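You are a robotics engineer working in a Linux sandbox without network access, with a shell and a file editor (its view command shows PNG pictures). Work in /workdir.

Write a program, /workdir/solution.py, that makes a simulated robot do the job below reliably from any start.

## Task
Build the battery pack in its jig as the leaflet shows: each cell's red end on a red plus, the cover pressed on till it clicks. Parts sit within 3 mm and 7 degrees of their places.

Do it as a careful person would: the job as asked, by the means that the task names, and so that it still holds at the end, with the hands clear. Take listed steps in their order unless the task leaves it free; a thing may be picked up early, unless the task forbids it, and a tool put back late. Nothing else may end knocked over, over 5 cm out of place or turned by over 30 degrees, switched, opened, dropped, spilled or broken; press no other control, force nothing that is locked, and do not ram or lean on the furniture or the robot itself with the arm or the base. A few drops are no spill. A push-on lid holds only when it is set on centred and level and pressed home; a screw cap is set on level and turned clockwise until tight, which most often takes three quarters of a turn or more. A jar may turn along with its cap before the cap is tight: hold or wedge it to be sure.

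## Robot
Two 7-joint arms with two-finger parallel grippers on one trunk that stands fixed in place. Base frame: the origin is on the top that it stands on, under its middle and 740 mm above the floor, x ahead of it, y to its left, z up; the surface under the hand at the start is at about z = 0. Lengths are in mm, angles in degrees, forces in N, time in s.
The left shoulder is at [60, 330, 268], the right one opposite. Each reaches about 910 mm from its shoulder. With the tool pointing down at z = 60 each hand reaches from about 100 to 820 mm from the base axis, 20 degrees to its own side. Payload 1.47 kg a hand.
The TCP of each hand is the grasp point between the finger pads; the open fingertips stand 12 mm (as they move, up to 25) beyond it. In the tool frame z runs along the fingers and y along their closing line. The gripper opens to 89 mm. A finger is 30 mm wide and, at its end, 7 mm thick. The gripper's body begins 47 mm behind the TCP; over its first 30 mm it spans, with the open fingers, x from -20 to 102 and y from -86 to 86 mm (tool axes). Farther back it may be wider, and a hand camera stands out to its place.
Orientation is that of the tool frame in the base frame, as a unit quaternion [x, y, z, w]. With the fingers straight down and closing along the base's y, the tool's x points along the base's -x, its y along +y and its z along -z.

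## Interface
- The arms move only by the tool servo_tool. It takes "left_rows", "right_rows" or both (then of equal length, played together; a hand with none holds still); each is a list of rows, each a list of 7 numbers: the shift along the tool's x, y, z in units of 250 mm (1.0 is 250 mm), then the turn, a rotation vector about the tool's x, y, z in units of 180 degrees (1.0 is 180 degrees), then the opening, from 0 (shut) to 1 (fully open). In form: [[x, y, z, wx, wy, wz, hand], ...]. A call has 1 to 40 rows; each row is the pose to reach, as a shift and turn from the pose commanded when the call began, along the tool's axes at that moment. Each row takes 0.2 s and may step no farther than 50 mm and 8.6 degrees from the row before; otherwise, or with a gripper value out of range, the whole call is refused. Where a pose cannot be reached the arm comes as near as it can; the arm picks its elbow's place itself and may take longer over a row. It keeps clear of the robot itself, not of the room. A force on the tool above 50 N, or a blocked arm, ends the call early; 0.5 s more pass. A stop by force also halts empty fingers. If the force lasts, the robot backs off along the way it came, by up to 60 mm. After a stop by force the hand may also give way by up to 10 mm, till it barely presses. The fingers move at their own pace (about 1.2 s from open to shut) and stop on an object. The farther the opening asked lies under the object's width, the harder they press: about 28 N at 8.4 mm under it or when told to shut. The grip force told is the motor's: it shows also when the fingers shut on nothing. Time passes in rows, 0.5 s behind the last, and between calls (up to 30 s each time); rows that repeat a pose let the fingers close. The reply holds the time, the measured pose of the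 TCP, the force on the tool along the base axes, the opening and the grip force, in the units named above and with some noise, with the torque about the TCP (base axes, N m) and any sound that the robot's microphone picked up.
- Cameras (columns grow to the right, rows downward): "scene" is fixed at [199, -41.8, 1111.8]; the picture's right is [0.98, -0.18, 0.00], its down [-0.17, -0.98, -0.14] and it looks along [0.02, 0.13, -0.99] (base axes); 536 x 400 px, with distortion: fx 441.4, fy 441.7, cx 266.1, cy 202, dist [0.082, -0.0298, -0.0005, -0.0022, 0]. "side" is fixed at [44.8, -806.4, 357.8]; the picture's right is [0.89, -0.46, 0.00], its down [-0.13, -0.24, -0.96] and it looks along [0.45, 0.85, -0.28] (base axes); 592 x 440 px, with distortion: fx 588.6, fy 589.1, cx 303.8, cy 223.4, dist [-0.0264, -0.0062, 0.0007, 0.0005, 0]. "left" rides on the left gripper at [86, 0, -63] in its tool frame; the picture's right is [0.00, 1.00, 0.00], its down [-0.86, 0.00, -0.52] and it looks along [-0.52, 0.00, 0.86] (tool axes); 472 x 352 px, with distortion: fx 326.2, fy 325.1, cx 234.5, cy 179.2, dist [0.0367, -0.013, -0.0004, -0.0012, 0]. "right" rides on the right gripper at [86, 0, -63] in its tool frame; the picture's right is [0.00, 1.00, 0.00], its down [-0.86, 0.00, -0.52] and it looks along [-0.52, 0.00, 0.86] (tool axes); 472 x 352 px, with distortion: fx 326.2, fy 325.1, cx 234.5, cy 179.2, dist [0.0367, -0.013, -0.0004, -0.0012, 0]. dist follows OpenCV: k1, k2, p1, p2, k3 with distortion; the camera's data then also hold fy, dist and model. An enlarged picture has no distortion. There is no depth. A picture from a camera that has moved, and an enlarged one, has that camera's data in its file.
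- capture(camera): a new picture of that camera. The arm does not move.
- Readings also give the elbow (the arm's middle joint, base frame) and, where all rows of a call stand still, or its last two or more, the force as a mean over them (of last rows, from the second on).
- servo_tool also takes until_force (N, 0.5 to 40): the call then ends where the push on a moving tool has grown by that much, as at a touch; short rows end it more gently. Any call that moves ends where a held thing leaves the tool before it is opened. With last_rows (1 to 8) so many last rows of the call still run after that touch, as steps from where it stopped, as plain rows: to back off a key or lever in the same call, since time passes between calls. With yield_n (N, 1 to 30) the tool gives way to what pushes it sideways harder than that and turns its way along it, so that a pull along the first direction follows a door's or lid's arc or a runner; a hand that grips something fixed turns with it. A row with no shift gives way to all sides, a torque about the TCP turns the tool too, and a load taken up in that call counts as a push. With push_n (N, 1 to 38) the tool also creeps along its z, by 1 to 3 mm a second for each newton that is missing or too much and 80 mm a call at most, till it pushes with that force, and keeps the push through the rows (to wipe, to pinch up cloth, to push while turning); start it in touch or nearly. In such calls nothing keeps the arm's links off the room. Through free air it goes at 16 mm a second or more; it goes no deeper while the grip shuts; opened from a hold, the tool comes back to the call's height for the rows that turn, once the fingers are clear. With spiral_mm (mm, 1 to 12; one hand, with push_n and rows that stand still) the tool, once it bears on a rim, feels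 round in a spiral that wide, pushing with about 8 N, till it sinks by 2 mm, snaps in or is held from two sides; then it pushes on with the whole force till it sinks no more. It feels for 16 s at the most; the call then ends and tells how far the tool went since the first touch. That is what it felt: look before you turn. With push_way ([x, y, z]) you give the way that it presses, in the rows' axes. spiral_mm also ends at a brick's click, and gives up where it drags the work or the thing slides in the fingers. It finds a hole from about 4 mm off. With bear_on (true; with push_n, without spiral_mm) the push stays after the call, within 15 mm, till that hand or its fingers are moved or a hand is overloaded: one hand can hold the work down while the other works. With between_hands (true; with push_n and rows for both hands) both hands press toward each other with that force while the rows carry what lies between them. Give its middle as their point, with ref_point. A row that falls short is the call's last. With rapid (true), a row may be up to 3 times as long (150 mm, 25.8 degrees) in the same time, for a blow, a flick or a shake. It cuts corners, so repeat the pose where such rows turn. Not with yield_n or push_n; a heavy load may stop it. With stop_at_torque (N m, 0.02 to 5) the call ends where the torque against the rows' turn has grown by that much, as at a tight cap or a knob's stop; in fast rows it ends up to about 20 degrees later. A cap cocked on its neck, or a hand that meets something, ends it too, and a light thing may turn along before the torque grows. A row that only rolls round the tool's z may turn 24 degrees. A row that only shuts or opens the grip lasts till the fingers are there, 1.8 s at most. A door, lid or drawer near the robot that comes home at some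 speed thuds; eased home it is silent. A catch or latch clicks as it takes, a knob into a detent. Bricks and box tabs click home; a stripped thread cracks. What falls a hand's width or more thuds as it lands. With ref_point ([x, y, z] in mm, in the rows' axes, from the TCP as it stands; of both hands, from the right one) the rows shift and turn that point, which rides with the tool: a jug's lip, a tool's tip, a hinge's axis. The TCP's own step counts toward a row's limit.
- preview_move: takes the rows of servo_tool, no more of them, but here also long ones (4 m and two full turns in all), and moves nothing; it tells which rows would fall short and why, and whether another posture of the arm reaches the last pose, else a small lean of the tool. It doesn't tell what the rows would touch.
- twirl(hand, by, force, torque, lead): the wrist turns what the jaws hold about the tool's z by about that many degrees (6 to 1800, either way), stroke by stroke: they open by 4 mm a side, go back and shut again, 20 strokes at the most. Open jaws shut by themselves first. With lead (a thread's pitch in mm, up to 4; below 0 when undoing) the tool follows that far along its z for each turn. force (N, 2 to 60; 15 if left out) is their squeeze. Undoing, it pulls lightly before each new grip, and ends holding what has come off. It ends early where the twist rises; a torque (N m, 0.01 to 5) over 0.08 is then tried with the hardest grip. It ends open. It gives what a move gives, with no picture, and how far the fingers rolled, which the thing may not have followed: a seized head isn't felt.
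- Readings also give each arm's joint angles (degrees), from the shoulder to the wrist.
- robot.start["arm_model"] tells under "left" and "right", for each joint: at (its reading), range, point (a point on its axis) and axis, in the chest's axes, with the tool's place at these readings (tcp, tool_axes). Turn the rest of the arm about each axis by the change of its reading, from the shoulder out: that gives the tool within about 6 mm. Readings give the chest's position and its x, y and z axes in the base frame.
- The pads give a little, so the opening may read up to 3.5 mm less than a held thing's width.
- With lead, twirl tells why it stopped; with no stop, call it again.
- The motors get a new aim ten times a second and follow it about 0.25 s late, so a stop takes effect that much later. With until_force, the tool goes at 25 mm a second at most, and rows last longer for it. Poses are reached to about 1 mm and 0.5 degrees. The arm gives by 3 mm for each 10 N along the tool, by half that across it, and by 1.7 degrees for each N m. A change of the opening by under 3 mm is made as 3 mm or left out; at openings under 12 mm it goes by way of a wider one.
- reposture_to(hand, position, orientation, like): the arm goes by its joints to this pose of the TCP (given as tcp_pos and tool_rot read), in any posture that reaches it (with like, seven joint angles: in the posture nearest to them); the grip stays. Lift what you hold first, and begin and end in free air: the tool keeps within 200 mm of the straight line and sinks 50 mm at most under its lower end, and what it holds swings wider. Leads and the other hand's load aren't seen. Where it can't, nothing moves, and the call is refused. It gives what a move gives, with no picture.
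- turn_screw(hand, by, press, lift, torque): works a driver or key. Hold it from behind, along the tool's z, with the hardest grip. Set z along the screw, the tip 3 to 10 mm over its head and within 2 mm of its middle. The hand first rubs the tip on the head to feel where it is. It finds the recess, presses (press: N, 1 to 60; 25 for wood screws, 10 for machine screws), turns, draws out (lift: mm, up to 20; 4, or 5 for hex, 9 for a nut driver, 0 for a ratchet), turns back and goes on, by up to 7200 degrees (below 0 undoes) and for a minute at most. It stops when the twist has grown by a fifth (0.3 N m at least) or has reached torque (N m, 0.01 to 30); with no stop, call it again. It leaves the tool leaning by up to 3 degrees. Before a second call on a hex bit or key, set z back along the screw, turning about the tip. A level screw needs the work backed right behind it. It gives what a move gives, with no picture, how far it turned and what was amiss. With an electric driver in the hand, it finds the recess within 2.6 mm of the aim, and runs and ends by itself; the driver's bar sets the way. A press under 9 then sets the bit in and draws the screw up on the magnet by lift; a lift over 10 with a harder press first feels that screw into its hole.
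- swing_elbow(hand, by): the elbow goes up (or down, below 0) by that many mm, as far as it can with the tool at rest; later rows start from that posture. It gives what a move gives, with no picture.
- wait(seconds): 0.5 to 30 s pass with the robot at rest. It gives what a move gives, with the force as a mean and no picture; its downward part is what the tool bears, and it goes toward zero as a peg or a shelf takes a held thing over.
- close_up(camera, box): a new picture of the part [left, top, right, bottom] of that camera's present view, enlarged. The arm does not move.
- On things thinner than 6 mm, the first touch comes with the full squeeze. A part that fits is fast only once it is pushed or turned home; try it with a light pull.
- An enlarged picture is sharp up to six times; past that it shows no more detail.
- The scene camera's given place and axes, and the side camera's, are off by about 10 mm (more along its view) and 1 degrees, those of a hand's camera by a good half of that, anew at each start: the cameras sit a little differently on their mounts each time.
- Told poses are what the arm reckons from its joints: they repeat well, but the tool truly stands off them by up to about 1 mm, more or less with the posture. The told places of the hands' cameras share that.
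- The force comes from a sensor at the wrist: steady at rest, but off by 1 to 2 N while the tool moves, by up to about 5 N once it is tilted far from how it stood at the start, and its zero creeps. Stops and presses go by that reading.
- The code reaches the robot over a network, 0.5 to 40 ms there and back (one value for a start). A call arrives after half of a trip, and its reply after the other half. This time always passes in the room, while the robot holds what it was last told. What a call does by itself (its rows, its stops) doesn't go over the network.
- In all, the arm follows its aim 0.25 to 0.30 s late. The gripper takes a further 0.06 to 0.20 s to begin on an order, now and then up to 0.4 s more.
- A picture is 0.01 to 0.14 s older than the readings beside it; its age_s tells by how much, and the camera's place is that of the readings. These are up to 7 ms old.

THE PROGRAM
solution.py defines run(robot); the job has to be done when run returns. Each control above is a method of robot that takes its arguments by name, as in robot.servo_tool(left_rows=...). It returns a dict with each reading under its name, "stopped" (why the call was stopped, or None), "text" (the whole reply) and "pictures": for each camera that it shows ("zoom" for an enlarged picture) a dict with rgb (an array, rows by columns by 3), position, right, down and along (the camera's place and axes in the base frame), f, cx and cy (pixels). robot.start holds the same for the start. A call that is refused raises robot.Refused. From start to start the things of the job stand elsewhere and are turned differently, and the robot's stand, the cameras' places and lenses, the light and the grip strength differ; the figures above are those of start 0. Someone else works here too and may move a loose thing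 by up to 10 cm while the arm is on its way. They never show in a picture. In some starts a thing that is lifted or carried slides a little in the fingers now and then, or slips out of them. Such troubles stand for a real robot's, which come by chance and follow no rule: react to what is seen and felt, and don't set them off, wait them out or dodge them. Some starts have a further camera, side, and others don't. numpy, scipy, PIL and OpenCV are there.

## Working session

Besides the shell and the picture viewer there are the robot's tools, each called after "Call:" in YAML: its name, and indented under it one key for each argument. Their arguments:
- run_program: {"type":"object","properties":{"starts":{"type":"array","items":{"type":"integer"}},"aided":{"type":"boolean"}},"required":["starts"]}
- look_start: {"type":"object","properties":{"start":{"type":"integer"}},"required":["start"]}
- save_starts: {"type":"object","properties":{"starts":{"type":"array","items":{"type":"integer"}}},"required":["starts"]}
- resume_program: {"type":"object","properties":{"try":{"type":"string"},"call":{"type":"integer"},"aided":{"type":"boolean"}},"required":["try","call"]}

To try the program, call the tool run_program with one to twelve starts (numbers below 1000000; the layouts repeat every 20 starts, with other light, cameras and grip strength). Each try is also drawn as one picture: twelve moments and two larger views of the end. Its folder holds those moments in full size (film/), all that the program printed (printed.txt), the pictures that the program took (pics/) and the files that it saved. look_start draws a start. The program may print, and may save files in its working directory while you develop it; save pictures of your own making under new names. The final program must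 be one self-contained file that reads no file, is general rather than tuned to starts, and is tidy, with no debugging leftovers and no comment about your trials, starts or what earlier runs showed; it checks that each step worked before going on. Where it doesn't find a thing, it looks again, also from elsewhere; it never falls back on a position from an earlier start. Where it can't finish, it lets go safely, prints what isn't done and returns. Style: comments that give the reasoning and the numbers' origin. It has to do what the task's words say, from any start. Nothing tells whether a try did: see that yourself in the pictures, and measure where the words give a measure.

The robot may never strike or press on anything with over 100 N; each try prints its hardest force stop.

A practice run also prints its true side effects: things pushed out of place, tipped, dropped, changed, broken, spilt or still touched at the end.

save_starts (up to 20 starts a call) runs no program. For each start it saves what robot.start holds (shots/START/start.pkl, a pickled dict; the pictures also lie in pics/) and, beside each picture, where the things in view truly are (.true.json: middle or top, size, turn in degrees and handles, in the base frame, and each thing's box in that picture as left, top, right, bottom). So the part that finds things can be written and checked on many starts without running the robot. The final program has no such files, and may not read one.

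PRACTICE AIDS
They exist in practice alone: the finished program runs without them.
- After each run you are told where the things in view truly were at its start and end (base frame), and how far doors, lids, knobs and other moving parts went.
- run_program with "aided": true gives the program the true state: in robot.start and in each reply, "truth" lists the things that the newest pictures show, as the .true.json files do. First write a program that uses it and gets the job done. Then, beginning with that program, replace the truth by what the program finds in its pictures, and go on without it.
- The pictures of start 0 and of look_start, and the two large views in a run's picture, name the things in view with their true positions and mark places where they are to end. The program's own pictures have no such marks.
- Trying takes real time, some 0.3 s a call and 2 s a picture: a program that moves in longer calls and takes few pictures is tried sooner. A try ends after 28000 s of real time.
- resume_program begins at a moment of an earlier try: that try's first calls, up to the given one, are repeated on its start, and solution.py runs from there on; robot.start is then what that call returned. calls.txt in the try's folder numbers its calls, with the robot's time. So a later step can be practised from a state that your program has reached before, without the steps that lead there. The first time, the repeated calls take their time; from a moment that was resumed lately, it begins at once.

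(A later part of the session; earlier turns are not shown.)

```bash
cd /workdir && cat src/90_job.py
```

```text
# ---------------------------------------------------------------------------------- job

class Job:
    def __init__(self, robot):
        self.arm, self.left = Arm(robot, 'right'), Arm(robot, 'left')
        self.eye = Eye(robot, self.arm)
        self.room = Room(self.arm, [self.arm.kinematics.shoulder, self.left.kinematics.shoulder])
        self.bench = Bench(self.arm, self.eye, self.room)
        self.to_do = [step for panel in PANELS for step in panel]
        self.grooves = []      # places in the rack and the stand that parts were taken from
        self.barred = []       # tool poses at which a grip has failed
        self.part = self.grip = self.held = self.origin = None      # the load, and its pose in the tool

    # ---- working with the shut fingertips

    def touch(self, tool, force, depth):
        """Brings the shut fingers down at a pose, and up to depth beyond, till they press with that
        force.  False if the pose is out of reach."""
        arm = self.arm
        arm.set_opening(0)
        if not self.room.travel(self.room.above(tool, hand_boxes(0)), onward=tool):
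            return False
        if arm.line(raised(tool, 8), 10, until=5):
            arm.line(raised(tool, -depth), 1, until=force)
        return True

    def press_down(self, part, place):
        """Presses on the high end of a part that has caught in the mouth of its seat."""
        length = place[:3, part.long_axis]
        spot = (carried(place, part.middle) + 10 * np.sign(length[2]) * length) * (1, 1, 0)
        tools = [pose(spot, downward(heading(self.bench.shell) + yaw)) for yaw in (ALONG if part is STRIP else ACROSS)]
        dbg('PRESS')
        for tool in sorted(tools, key=self.reach_cost):
            if self.touch(raised(tool, least_lift(carried(place, part.bulk), tool, finger_boxes(0))), 10, 9):
                break
        self.rise()

    def shoves(self, part, place):
        """Ways to push a part 32 mm by an edge, each with its cost, its first tool pose and its shift.
        The best end on open ground and go through the part's middle."""
        cloud, own = around(self.bench.clutter(part, place), place), carried(place, part.bulk)
        for turn in range(0, 360, 30):
            frame = pose(own.mean(axis=0) * (1, 1, 0), rot('z', bearing(place[:3, part.long_axis]) + turn))
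            shifts = [pose(frame[:3, 0] * way) for way in range(0, 33, 8)]
            gaps = [np.linalg.norm(points - np.clip(points, part.low, part.high), axis=1)
                    for points in (carried(inverse(shift @ place), cloud) for shift in shifts)]
            snags = [(distances < .5).sum() for distances in gaps]
            if max(snags) > snags[0] + 2:
                continue
            along, across, _ = carried(inverse(frame), own).T
            for aside, back, yaw in itertools.product(np.linspace(across.min(), across.max(), 7), (9, 15), ACROSS):
                rear = along[abs(across - aside) < 17].min()
                tool = frame @ pose((rear - back, aside, tip_reach(0)), downward(yaw))
                lift = max(least_lift(cloud, shift @ tool, hand_boxes(0)) for shift in shifts)
                tool = raised(tool, lift + 2 * (lift > .1))      # on the bench, or clear over what is in the way
                if least_lift(own, tool, finger_boxes(0)) < .1 and least_lift(own, shifts[2] @ tool, finger_boxes(0)) > 1:
                    yield (snags[-1] - gaps[-1].min() + abs(aside) / 5 + 50 * self.failures(tool), tool, shifts[-1])

    def shove(self, part, place):
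        """Pushes a fallen part toward open ground.  Raises Trouble if it did, so that it is looked for anew."""
        for _, tool, shift in sorted(self.shoves(part, place), key=lambda option: option[0]):
            if self.reach_cost(shift @ tool) < np.inf and self.touch(tool, 3, 1.5):
                dbg('DRAG', tool[:3, 3], shift[:3, 3])
                self.barred.append(tool)
                self.arm.line(shift @ self.arm.aim, 3, until=8)
                self.arm.line(pose(-shift[:3, 3] / 8) @ self.arm.aim)
                raise Trouble(f'the {part.name} had to be pushed clear')

    # ---- taking

    def reach_cost(self, tool):
        """The cost of a tool pose: of the arm's best posture, and of nearness to tall things."""
        cramp = 3 * max(0, 30 - gap(self.room.tall, tool, hand_boxes(40)))
        return min((cost + cramp for cost, _ in self.room.postures(tool)), default=np.inf)

    def failures(self, tool):
        """How often the hand has worked in vain at about this pose."""
        return sum(np.less(apart(tool, other), (8, 20)).all() for other in self.barred)

    def grips_for(self, part, place, use):
        """The grips of one use that fit the part where it lies, best first, each with its cost and
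        with how much higher than planned it has to be taken."""
        cloud, own = around(self.bench.clutter(part, place), place), carried(place, part.bulk)
        fitting = []
        for grip in GRIPS[part] if use == SEAT else spare_grips(part, place):
            tool = place @ grip.tool
            if grip.use == use and tool[2, 2] < STEEPEST:
                # The fingers open 10 mm wider than the part, and must not shut on a neighbour as well.
                lift = max(least_lift(points, tool, hand_boxes(grip.width + 11.5) + finger_boxes(grip.width + shut))
                           for points, shut in ((own, 3), (cloud, -4)))
                failures = self.failures(withdrawn(tool, lift))
                if lift < grip.play and failures < 2:
                    fitting.append((grip.cost + 60 / (1 + grip.play - lift) + 200 * failures, grip, lift))
        fitting.sort(key=lambda option: option[0])
        options = ((cost + self.reach_cost(withdrawn(place @ grip.tool, lift)), grip, lift) for cost, grip, lift in fitting)
        return sorted(itertools.islice((option for option in options if option[0] < np.inf), 16), key=lambda option: option[0])

    def approach(self, part, place):
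        """Takes the open hand over a part, for the best grip that leads on.  Gives that grip and its lift.
        A fallen part is pushed clear where there is none, or where three have failed."""
        fallen = slant(place) > 5 or covers(carried(self.bench.shell, RIM), carried(place, part.middle), 20)
        if fallen and self.bench.failures(part, place) % 4 == 0:
            self.shove(part, place)
        for use in (SEAT, STAND, SHIFT):
            for _, grip, lift in self.grips_for(part, place, use):
                tool = withdrawn(place @ grip.tool, lift)
                if use == SEAT or any(self.better_spots(part, place, grip, inverse(tool) @ place)):
                    self.arm.set_opening(grip.width + 10)
                    if self.room.travel(self.room.above(tool, hand_boxes(grip.width + 10)), onward=tool):
                        return grip, lift
        if fallen:
            self.shove(part, place)
        self.barred.clear()
        raise Trouble(f'the {part.name} lies out of reach')

    def take(self, part, place, sure):
        """Grips a part and lifts it.  False if a last look finds it gone from a place that is not sure."""
        arm = self.arm
        if part in HOLDERS and abs(place[2, 3] - part.rests[0][2, 3]) < .2 and not any(
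                alike(part, place, groove, 8, 181) for _, groove in self.grooves):
            self.grooves.append((part, place))
        grip, lift = self.approach(part, place)
        tool = withdrawn(place @ grip.tool, lift)
        dbg('grip', grip.use, grip.width, grip.cost, lift, slant(tool))
        # A look from just above also takes out what the told pose errs in this posture.
        hover = max(12, carried(place, part.box)[:, 2].max() + 8 - lowest(tool, finger_boxes(grip.width + 10)))
        self.barred.append(tool)      # until it has worked
        if not arm.line(withdrawn(tool, hover), 15, until=8):
            raise Trouble(f'the hand was stopped above the {part.name}')
        view = self.eye.look(carried(place, part.box), 15)
        fine, support = fit(part, [view], place, (1.5, 1.5, .05, .05, .05, 3), reaches=(3, 3, 2, 1.2, 1.2))
        show(part, fine, view, 'near', support, six_of(inverse(place) @ fine))
        if support < .4:
            if not sure:
                self.barred.pop()
                self.rise()
                return False
            fine = place
        tool = fine @ inverse(place) @ tool
        arm.line(withdrawn(tool, hover - 4))
        arm.line(withdrawn(tool, 5), 3, until=5)
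        arm.line(withdrawn(tool, -min(lift, 2.5)), 1, until=3)      # a shallow grip goes as deep as it can
        if self.height_over(tool) > 2.5:
            raise Trouble(f'the fingers met something on their way to the {part.name}')
        arm.set_opening(grip.width - 10)
        arm.rest()
        if not max(grip.width - 3.5, 1.2) < arm.opening < grip.width + 1.5:
            arm.set_opening(grip.width + 10)
            raise Trouble(f'the fingers did not close on the {part.name}')
        self.barred.pop()
        arm.held_width = arm.opening
        self.part, self.grip, self.origin, self.held = part, grip, fine, inverse(arm.tool) @ fine
        self.bench.forget(part, fine)
        self.measure_load((.5, 1, .1, 1, .05, 2))      # closing pads centre and square it
        if part is CELL and grip.width > 60:      # held by its ends, it can go in with the hand upright
            axis = self.held[:3, 1]
            across = unit(np.cross(axis, (0, 0, -1)))
            self.held[:3, :3] = np.c_[across, axis, np.cross(across, axis)]
        arm.line(raised(arm.aim, 24), 6)
        self.rise()
        return True

    def load(self):
        return [bounds(carried(self.held, self.part.box))]

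    def boxes(self):
        return hand_boxes(self.arm.opening) + self.load()

    def rise(self):
        """Lifts the hand and its load to where they can travel."""
        boxes = self.boxes() if self.arm.held_width else hand_boxes(0)
        self.arm.line(self.room.above(self.arm.aim, boxes), 15)

    def measure_load(self, spread):
        """Corrects the load's pose in the tool by a picture; spread is along and about the tool's axes."""
        view = self.eye.look(carried(self.arm.tool @ self.held, self.part.box), 10)
        pads = view.tool @ pose((0, 0, tip_reach(self.arm.opening) - 4))
        place, support = fit(self.part, [view], view.tool @ self.held, spread, pads, reaches=(4, 3, 2, 1.2, 1.2))
        show(self.part, place, view, 'hand', support, six_of(inverse(pads) @ place @ inverse(view.tool @ self.held) @ pads))
        if support > .45:
            self.held = inverse(view.tool) @ place

    # ---- placing

    def put(self, seat, lowest_tip=0.0):
        """Carries the load to a seat and lowers it in, feeling round where it is blocked.
        Where the fingertips may not go that low, it stops short.  True if it is in."""
        arm, entry = self.arm, ENTRIES[self.part]
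        tool = seat @ inverse(self.held)
        if not (self.room.travel(self.room.above(tool, self.boxes()), self.load(), raised(tool, entry.lead))
                and arm.line(raised(tool, entry.lead), 12, until=8)):
            return False
        # It may have slid between the pads.  Only a broad face shows its depth and pitch.
        broad = self.part in (BOARD, COVER) or self.grip.use != SEAT
        self.measure_load((2, .3, 2 if broad else .05, .2, 4 if broad else .05, .2))
        tool = seat @ inverse(self.held)
        short = max(0, lowest_tip - lowest(tool, finger_boxes(self.grip.width))) if lowest_tip else 0
        height = entry.lead - 2
        for shift in SEARCH:
            aim = pose(self.bench.shell[:3, :3] @ (*np.multiply(shift, entry.spacing), 0)) @ tool
            arm.line(raised(arm.aim, max(0, height - self.height_over(tool))))
            arm.line(raised(aim, height), 2, until=8)
            free = arm.line(raised(aim, short or -4), 1, until=3 if short or self.grip.use != SEAT else 5)
            dbg('lowered', shift, self.bench.shell[:3, :3].T @ (arm.tool - tool)[:3, 3], short, arm.force)
            if free or not short and self.height_over(tool) < entry.inside:
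                if not short and self.height_over(tool) > 1 and self.part is not COVER:      # a push levels it in the pads
                    arm.line(raised(aim, -4), 1, until=10)
                    dbg('pushed', self.height_over(tool), arm.force)
                return True
            height = self.height_over(tool) + 3
        return False

    def height_over(self, tool):
        return self.arm.tool[2, 3] - tool[2, 3]

    def release(self):
        arm = self.arm
        arm.set_opening(self.grip.width + 5)
        arm.rest()
        arm.line(withdrawn(arm.aim, 24), 8)
        self.rise()

    def spots(self, part, origin, held, upright):
        """Places to put a part down, the usual way up or else on its side, the nearest first.  On
        bare bench a cell would roll and an upright strip topple, so they go into a groove."""
        if part is CELL or part is STRIP and upright:
            slots = [(STRIP, self.bench.shell @ step.seat) for step in self.to_do if step.part is STRIP]
            for groove in (groove for kind, groove in slots + self.grooves if kind is part):
                yield from (groove @ pose(turn=rot('z', turn)) for turn in (0, 180))
            return
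        points = [point for point in lattice((200, -450, 0), (600, 300, 0), 40)
                  if 290 < np.linalg.norm((point - self.room.shoulders[0])[:2]) < 560]
        points.sort(key=lambda point: np.linalg.norm(point - origin[:3, 3]))
        for rest in part.rests[:1] if upright else part.rests[1:]:
            for twin in (twin for twin in twins(part, rest) if (twin @ inverse(held))[2, 2] < STEEPEST):
                footprint = [np.add(bounds(carried(twin, part.box)), ((-20, -20, -9), (20, 20, 9)))]
                grounds = (pose(point, rot('z', yaw)) for point in points for yaw in range(0, 360, 45))
                free = (ground @ twin for ground in grounds if gap(self.room.covered, ground, footprint) > 0)
                yield from itertools.islice(free, 64)

    def better_spots(self, part, origin, grip, held):
        """Those spots that this grip can reach and a better one can take the part from, with their costs."""
        cloud, use = self.bench.clutter(part, origin), STAND if grip.use == SHIFT else SEAT
        for spot in self.spots(part, origin, held, upright=use == SEAT):
            tool = spot @ inverse(held)
            if (tool[2, 2] < STEEPEST and least_lift(cloud, tool, hand_boxes(grip.width + 5)) < 2.5
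                    and gap(cloud, raised(spot, 12), [(part.low, part.high)]) > .5      # 12: out of a groove
                    and (reach := self.reach_cost(tool)) < np.inf and (grips := self.grips_for(part, spot, use))):
                yield reach + grips[0][0], spot

    def set_aside(self):
        """Puts the load down where a better grip can take it, and gives that place."""
        dbg('ASIDE')
        options = list(itertools.islice(self.better_spots(self.part, self.origin, self.grip, self.held), 10))
        dbg('spots', [(round(c), s[:3, 3].round().tolist(), round(heading(s)), round(slant(s))) for c, s in sorted(options, key=lambda o: o[0])[:3]])
        for _, spot in sorted(options, key=lambda option: option[0])[:4]:
            self.rise()
            if self.put(spot):
                self.release()
                self.bench.loose.insert(0, Sighting(.7, self.part, spot))
                return spot
        self.put_back()
        raise Trouble(f'no place was found to put the {self.part.name} down')

    def put_back(self):
        """Lets go of the load where it was taken, or failing that where the hand is, once it touches."""
        arm, tool = self.arm, self.origin @ inverse(self.held)
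        self.rise()
        self.room.travel(self.room.above(tool, self.boxes()), self.load(), tool)
        arm.line(raised(arm.aim, -lowest(arm.aim, self.boxes())), 2, until=3)
        self.release()

    def press_home(self):
        """The cover's catches take at about 20 N; 38 N is the hardest push that the arm keeps up."""
        arm = self.arm
        for force in (14, 22, 30, 38):
            arm.servo([arm.row(arm.aim)] * 10, push_n=force)
            arm.aim = arm.tool
            if arm.clicked:
                return

    # ---- the steps

    def seat_of(self, steps, place, distance, angle):
        """The step within this distance and angle of whose seat a part lies."""
        return next((step for step in steps if alike(step.part, place, self.bench.shell @ step.seat, distance, angle)), None)

    def advance(self, steps):
        """Gets one more part into one of these seats."""
        part, bench = steps[0].part, self.bench
        place, sure, pressed = bench.find(part), False, False
        for _ in range(7):
            # Just within the task's 3 mm and 7 degrees.  The cover is in once it has clicked; the
            # picture only has to show it on the shell.
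            limits = (2.7, 5) if part is not COVER else (8 * self.arm.clicked, 7)
            if step := self.seat_of(steps, place, *limits):
                bench.forget(part, place)
                self.eye.packed.append((part, bench.shell @ step.seat))
                self.to_do = [other for other in self.to_do if other is not step]
                return
            if part in (CELL, STRIP, BUTTON) and not pressed and self.seat_of(steps, place, 6, 10):
                self.press_down(part, place)
                place, pressed = bench.locate(part, place), True
                continue
            bench.balked.append(place)      # until it is lifted
            taken = self.take(part, place, sure)
            bench.balked.pop()
            if not taken:
                before, place = place, bench.locate(part, place)
                sure = alike(part, before, place, 3, 4)
                continue
            self.arm.clicked = sure = pressed = False
            seat = min(twins(part, bench.shell @ steps[0].seat), key=lambda twin: self.reach_cost(twin @ inverse(self.held)))
            if self.grip.use == SEAT and self.put(seat, RIM[0, 2] + 1):
                if part is COVER:
                    self.press_home()
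                self.release()
                place = bench.locate(part, seat)
                dbg('SEAT', six_of(inverse(seat @ pose(part.middle)) @ place @ pose(part.middle)))
            else:
                place = bench.locate(part, self.set_aside())
                if self.grip.use == SEAT:
                    raise Trouble('the way into its seat is blocked')
        raise Trouble('it would not go in')

    def clear(self):
        """Empties the hand and lifts it over everything."""
        arm = self.arm
        if arm.held_width:
            self.set_aside()
        arm.line(withdrawn(arm.aim, 15), 5)
        self.rise()

    def build(self):
        """Works through the panels.  After any trouble the bench is looked over afresh, each time
        from another side; a panel is given up after twelve."""
        self.left.jump(np.r_[0, -10, 0, 35, 0, 120, self.left.joints[6]])      # upright, out of the way
        for panel in PANELS:
            troubles, stale = 0, False
            if panel[0].part is BUTTON:      # it stands higher in the pack
                self.room.level += FLOOR
            while steps := [step for step in self.to_do if any(step is other for other in panel)]:
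                try:
                    dbg('=====', steps[0].name)
                    yaw = (0, 0, 40, -40)[troubles % 4]
                    if self.bench.shell is None:
                        self.bench.survey(yaw)
                    self.eye.jig = carried(self.bench.shell, RIM), panel[0].filled
                    if stale:
                        self.clear()
                        self.arm.rest(2)      # what fell may still be rolling
                        self.bench.search(yaw)
                        stale = False
                    self.advance(steps)
                except Trouble as trouble:
                    dbg('TROUBLE', trouble)
                    print(f'{steps[0].name}: {trouble}')
                    troubles, stale = troubles + 1, True
                    if troubles > 12:
                        return

    def leave(self):
        """Lets go safely of whatever is held, and takes the hand away."""
        try:
            if self.arm.held_width:
                self.put_back()
        except Trouble as trouble:
            print(trouble)
        self.arm.line(raised(self.arm.aim, max(0, 160 - self.arm.aim[2, 3])))


def run(robot):
    job = Job(robot)
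    job.build()
    job.leave()
    if job.to_do:
        print('Not done:', ', '.join(step.name for step in job.to_do))
    else:
        print('The pack is built and its cover has clicked.')
```

```bash
cd /workdir && cat src/70_grips.py src/80_bench.py
```

```text
# ------------------------------------------------------------------------ grips and steps

# What a grip is good for: putting the part in, putting it down the usual way up for a grip
# that does, or merely shifting it to where it can be stood up.
SEAT, STAND, SHIFT = range(3)
STEEPEST = -.45      # the tool's z has to point down this much: at a lean of 63 degrees the hand meets the bench

# The tool pose is in the part's frame; where the fingers are obstructed, it may be up to play higher.
Grip = namedtuple('Grip', 'use width tool play cost')


def usual(width, tips, yaws, play, cost=0, leans=(0,)):
    """Grips from above, with the point between the fingertips given in the part's frame."""
    return [Grip(SEAT, width, pose(tips, downward(yaw, lean)) @ pose((0, 0, -tip_reach(width))), play, cost + abs(lean))
            for yaw in yaws for lean in leans]


ALONG, ACROSS = (0, 180), (90, -90)      # headings at which the pads close along a part's y and x
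GRIPS = {
    CELL: usual(65, (0, 0, -1), ALONG, 7, leans=(0, -20, 20, -40))       # by the ends: its neighbours leave no room;
    + usual(65, (9, 0, -1), ALONG, 7, 30) + usual(65, (-9, 0, -1), ALONG, 7, 30),      # off centre where one touches it
    STRIP: usual(2.4, (0, 0, 20.5), ALONG, 3),                           # by the tab
    BOARD: usual(34, (23.5, 0, 5), ALONG, 3) + usual(30, (23.5, 0, 5), ACROSS, 3, 20),      # by the connector
    BUTTON: usual(12, (0, 0, 30), ACROSS, 6) + usual(26, (0, 0, 30), ALONG, 6, 40),
    COVER: usual(46.4, (0, 0, 32), ALONG, 3),                            # by the rail
}

# Opposite faces by which a part can be taken however it lies: their distance, the part's axis
# across them, and the middle and half sizes of the patch midway between them.
PINCHES = {
    CELL: [(65, 1, (0, 0, 0), (6, 0, 6))] + [(18.6, 0, (0, y, -1.5), (0, 14, 1.5)) for y in (0, -16, 16)],
    STRIP: [(2.4, 1, (0, 0, 26), (13, 0, 6)), (26, 0, (0, 0, 27), (0, 1.2, 5)), (32, 2, (0, 0, 16), (12, 1.2, 0))]
    + [(2.4, 1, (x, 0, 13), (15, 0, 6)) for x in (-33, 33)] + [(19, 2, (x, 0, 9.5), (18, 1.2, 0)) for x in (-33, 33)],
    BOARD: [(34, 1, (23.5, 0, 9), (15, 0, 4)), (30, 0, (23.5, 0, 9), (0, 17, 4))]
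    + [(56, 1, (x, 0, 1), (20, 0, 1)) for x in (-30, 0)],
    BUTTON: [(12, 0, (0, 0, z), (0, 13, 9)) for z in (33, 20)] + [(26, 1, (0, 0, z), (6, 0, 9)) for z in (33, 20)]
    + [(46, 2, (0, 0, 23), (3, 10, 0))],
    COVER: [(46.4, 1, (x, 0, 38), (18, 0, 4)) for x in (0, -22, 36)],
}


def withdrawn(tool, way):
    """A tool pose that far up, as steeply as the faces of the pads allow."""
    return pose(way * unit(np.array([0, 0, 1]) - tool[2, 1] * tool[:3, 1])) @ tool


def spare_grips(part, place):
    """Grips for a part that lies badly: at any lean, and with the pads' corners too, which reach
    the edges of a strip that lies flat.  The play leaves 4 mm2 of each face between the pads;
    the more there is and the nearer to the part's middle, the less it will swivel."""
    for width, axis, middle, half in PINCHES[part]:
        closing, tip = place[:3, axis], tip_reach(width)
        if abs(closing[2]) > .75:
            continue
        face = carried(place, lattice(np.subtract(middle, half), np.add(middle, half), .7))
        down = unit(closing * closing[2] - (0, 0, 1))
        for side, lean, offset in itertools.product((closing, -closing), (0, -15, 15, -30, 30, -45, -60), (0, -12, 12)):
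            turn = np.c_[np.cross(side, down), side, down] @ rot('y', -lean)
            tool = pose(carried(place, middle), turn) @ pose((offset, 0, 6 - tip))
            x, _, z = carried(inverse(tool), face).T
            # How far the hand may be withdrawn before each point leaves the pads, by their end or their side.
            way = -turn.T @ down
            play = np.minimum((tip - z) / -way[2], (15 + x * np.sign(way[0])) / (abs(way[0]) + 1e-9))
            play = np.sort(np.where(abs(x) < 15, play, 0))[-8] - .5 + abs(way[0])      # the pads' boxes are 1 mm too wide
            own = inverse(place) @ tool
            lever = np.linalg.norm(np.delete(middle - part.middle, axis))
            yield Grip(STAND if own[2, 2] < STEEPEST else SHIFT, width, own, play, abs(lean) + abs(offset) + lever / 2)


def around(cloud, place):
    """The points that a hand working at this place might meet, beside it or above."""
    return cloud[np.linalg.norm(cloud - place[:3, 3], axis=1) < np.where(cloud[:, 2] < 60, 200, 380)]


def least_lift(cloud, tool, boxes):
    """How far a hand has to be withdrawn from a pose so that, coming from 60 mm above it, it
    meets neither these points nor the bench."""
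    way = (withdrawn(tool, 1) - tool)[:3, 3]
    points, lift = carried(inverse(tool), cloud), -lowest(tool, boxes) / way[2]
    for low, high in boxes:
        level = points[(points[:, 1] > low[1]) & (points[:, 1] < high[1])]      # the way is square to the tool's y
        hits = (level - np.array([[low], [high]])) / (way @ tool[:3, :3] + 1e-9)
        enter, leave = hits.min(axis=0).max(axis=1), hits.max(axis=0).min(axis=1)
        lift = max(lift, leave[(enter < leave) & (enter < 60)].max(initial=0))
    return lift


# How a part goes in: from how high it starts, under which height it is surely within its
# guides, and the spacing along and across the shell at which a missed seat is felt for.
Entry = namedtuple('Entry', 'lead inside spacing')
ENTRIES = {CELL: Entry(22, 3, (3, .9)), STRIP: Entry(22, 7.5, (2.5, .9)), BOARD: Entry(16, 3, (1.1, 1.1)),
           BUTTON: Entry(26, 10, (1.2, 1.2)), COVER: Entry(42, 5, (1.5, 1.5))}
SEARCH = [(0, 0), (0, 1), (0, -1), (1, 0), (-1, 0), (1, 1), (-1, -1), (1, -1), (-1, 1), (2, 0), (-2, 0), (0, 2), (0, -2)]

# A step's seat is in the shell's frame; filled is the height up to which the pack hides it.
Step = namedtuple('Step', 'name part seat filled')


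def cell_step(bay):
    turn = rot('z', 180 * (bay % 2))      # a cell's y points to its red end
    return Step(f'the cell in bay {bay + 1}', CELL, pose((BAYS[bay], 0, FLOOR + 9.3), turn), 19.5)


# The leaflet's panels 2 to 7; within a panel the order is free.
PANELS = [[cell_step(bay) for bay in (0, 2, 4)],
          [cell_step(bay) for bay in (1, 3)],
          [Step(f'the {side} contact strip', STRIP, pose((BAYS[2], y, FLOOR)), 27)
           for side, y in (('far', 36.4), ('near', -36.4))],
          [Step('the circuit board', BOARD, pose((BAYS[2], 0, 30.5)), 27)],
          [Step('the release button', BUTTON, pose((-61, 0, FLOOR)), 32.5)],
          [Step('the cover', COVER, pose((0, 0, 18)), 0)]]


# ------------------------------------------------------------------------------ looking

# x, y and pitch of the tool for pictures of the whole bench, from above the leaflet's top.
VIEWPOINTS = [(270, -350, -25), (330, -350, 10), (270, -110, -25), (300, 0, 15), (270, 150, -25)]
VIEW_HEIGHT = 380

Sighting = namedtuple('Sighting', 'score part place')


class Bench:
    """What the pictures have shown: the shell, the parts in it and those that lie about."""

    def __init__(self, arm, eye, room):
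        self.arm, self.eye, self.room = arm, eye, room
        self.shell = None
        self.loose = []
        self.holders = []      # points of the rack and the stand
        self.balked = []       # poses from which a part could not be taken

    def overviews(self, yaw):
        self.arm.set_opening(FULL_OPENING)
        points = VIEWPOINTS if self.arm.tool[1, 3] < -100 else VIEWPOINTS[::-1]
        return [self.eye.look() for x, y, pitch in points
                if self.room.travel(pose((x, y, VIEW_HEIGHT), downward(yaw, pitch)))]

    def survey(self, yaw):
        """Finds the leaflet, the shell and the parts."""
        self.arm.line(raised(self.arm.aim, VIEW_HEIGHT - self.arm.aim[2, 3]))
        views = self.overviews(yaw)
        shells = []
        if views:
            self.eye.balance(views)
            self.room.map_ground(views)
            shells = [shell for view in views if (shell := find_shell(view)) is not None]
        if not shells:
            raise Trouble('the shell was not found')
        self.measure_jig(shells[0])
        self.eye.leaflets = self.room.map_ground(views)      # again, now that the camera is known
        self.note(views)
        self.holders = [carried(raised(place, -place[2, 3]), HOLDERS[part]) for score, part, place in self.loose
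                        if part in HOLDERS and score > .42 and slant(place) < 5]

    def measure_jig(self, shell):
        """Pictures from afar settle the camera's tilt; those from the four sides at working
        height, taken once that is known, settle where the parts have to go."""
        views = []
        for stations in (((90, 290), (0, 190), (-90, 190), (180, 240)), ((180, 75), (90, 75), (0, 75), (-90, 75))):
            for yaw, height in stations:
                if self.room.travel(shell @ pose((BAYS[2], 0, height), downward(yaw)) @ pose((.4 * (height - 75), 0, 0))):
                    views.append(self.eye.look(carried(shell, MARKS), 32))
            shell, scatter = calibrate(self.eye, views, shell)
        if scatter > .8:      # thrice what the marks and the arm account for
            raise Trouble('the pictures of the shell disagree')
        self.shell = shell
        dbg('shell', self.shell[:2, 3], heading(self.shell), scatter)

    def is_packed(self, part, place):
        """Whether about half of a part's bulk would lie where a packed one of its kind is."""
        overlaps = (carried(inverse(seat) @ place, part.bulk) for kind, seat in self.eye.packed if kind is part)
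        return any(((points > part.low - 4) & (points < part.high + 4)).all(axis=1).mean() > .45 for points in overlaps)

    def note(self, views):
        """Lists the loose parts.  Of two sightings in one place the better stands, and neither
        a cell's red end nor a red square of the shell is taken for the button."""
        kinds = [step.part for panel in PANELS for step in panel]
        seen = [Sighting(score, part, place) for part in GRIPS
                if kinds.count(part) > sum(kind is part for kind, _ in self.eye.packed)
                for view in views for score, place in sightings(part, view)
                if score > .33 and not self.is_packed(part, place)]
        rim, self.loose = carried(self.shell, RIM), []
        for new in sorted(seen, key=lambda entry: (entry.part is BUTTON, -entry.score)):
            rivals = [(carried(old.place, old.part.box), 3 if old.part is new.part else 15) for old in self.loose
                      if old.part is new.part or (old.part, new.part) == (CELL, BUTTON)]
            if new.part is BUTTON and len(self.eye.packed) < kinds.index(BUTTON):
                rivals.append((rim, 0))
            if not any(covers(box, carried(new.place, new.part.middle), margin) for box, margin in rivals):
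                self.loose.append(new)
        dbg('loose', brief(self.loose))

    def search(self, yaw):
        """Looks over the whole bench again, and closely into the jig."""
        views = self.overviews(yaw)
        if self.room.travel(pose(self.shell[:3, 3], downward(yaw, -25)) @ pose((0, 0, -200))):
            views.append(self.eye.look())
        self.note(views)

    def forget(self, part, place):
        own = carried(place, part.box)
        self.loose = [entry for entry in self.loose
                      if entry.part is not part or not covers(own, carried(entry.place, part.middle), 3)]

    def failures(self, part, place):
        """How often a part could not be taken from here."""
        middle = carried(place, part.middle)
        return sum(np.linalg.norm(carried(other, part.middle) - middle) < 15 for other in self.balked)

    def find(self, part):
        """The pose of the loose part to take next: one that lies in the jig, since it is in the way,
        or else the nearest of those that have failed least often."""
        def order(place):
            middle = carried(place, part.middle)
            return (not covers(carried(self.shell, RIM), middle), self.failures(part, place),
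                    np.linalg.norm(middle - self.shell[:3, 3]))

        for guess in sorted((entry.place for entry in self.loose if entry.part is part), key=order):
            try:
                return self.locate(part, guess)
            except Trouble as trouble:
                dbg('NOT THERE', trouble)
                self.forget(part, guess)
        raise Trouble(f'no loose {part.name} was seen')

    def lookouts(self, part, place):
        """Takes the camera to two poses that show a place aslant.  As seen along the part's
        length they lie 25 degrees apart or more, so that its long edges give its height."""
        middle, options = carried(place, part.middle), []
        length = place[:3, part.long_axis] * (part is not BUTTON)
        target = carried(self.eye.mount, (0, -12, 225))      # off the fingers, and the cover fits in
        yaw = bearing(length) if length.any() else heading(self.shell)
        for turn, pitch in itertools.product((45, 135, 225, 315), (0, -30, 20)):
            tool = pose(middle, downward(yaw + turn, pitch)) @ pose(-target)
            room = gap(self.room.tall, tool, hand_boxes(FULL_OPENING))
            options += [(cost + abs(pitch) + 3 * max(0, 40 - room), tool)
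                        for cost, _ in self.room.postures(tool)[:1] if room > 10]
        rays = []
        for _, tool in sorted(options, key=lambda option: option[0]):
            ray = (tool @ self.eye.mount)[:3, 2]
            ray = unit(ray - (ray @ length) * length)
            if len(rays) < 2 and all(ray @ other < .91 for other in rays) and self.room.travel(tool):
                rays.append(ray)
                yield

    def recognise(self, part, views, guess):
        """The score and pose of the loose part that close pictures show at or near a guess.  Where
        the guess does not suit them well, all that they show of that kind is tried in every tilt."""
        def tried(guesses, thorough):
            if part is BUTTON:      # only a chamfer tells which end of a fallen button is its top
                end_for_end = pose(part.middle, rot('x', 180)) @ pose(-part.middle)
                guesses = guesses + [place @ end_for_end for place in guesses if slant(place) > 45]
            results = [settle(part, views, place, thorough) for place in guesses]
            return [(score - distance(place) / 400, place) for score, place in results if not self.is_packed(part, place)]

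        def distance(place):
            return np.linalg.norm(carried(place, part.middle) - carried(guess, part.middle))

        seen = [place for score, place in sightings(part, views[0]) if score > .25]
        near = [place for place in seen if distance(place) < 16 and not alike(part, place, guess, 2, 4)]
        results = tried([guess] + near, False)
        if max((score for score, _ in results), default=0) < .65:
            seen += [place for view in views[1:] for score, place in sightings(part, view) if score > .25]
            results += tried([guess] + sorted(seen, key=distance)[:6], True)
        return max(results, key=lambda entry: entry[0], default=(0, guess))

    def locate(self, part, guess):
        """The pose of the part that lies at or near a guess, from two close pictures."""
        self.arm.set_opening(FULL_OPENING)
        views = [self.eye.look(carried(guess, part.box), 30) for _ in self.lookouts(part, guess)]
        if not views:
            raise Trouble(f'the camera cannot get near the {part.name}')
        score, place = self.recognise(part, views, guess)
        for view in views:
            show(part, place, view, 'locate', score, guess=guess)
        if score < .28:
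            raise Trouble(f'the {part.name} is not where it was expected')
        self.forget(part, place)
        self.loose.insert(0, Sighting(score, part, place))
        return place

    def clutter(self, part, place):
        """Points of all that is on the bench, except the part at this place."""
        own = carried(place, part.box)
        others = [(kind, spot) for score, kind, spot in self.loose
                  if score > .42 and not (kind is part and covers(own, carried(spot, part.middle), 3))]
        return np.vstack([self.room.tall, carried(self.shell, SHELL_BULK), *self.holders]
                         + [carried(spot, kind.bulk) for kind, spot in others + self.eye.packed])
```

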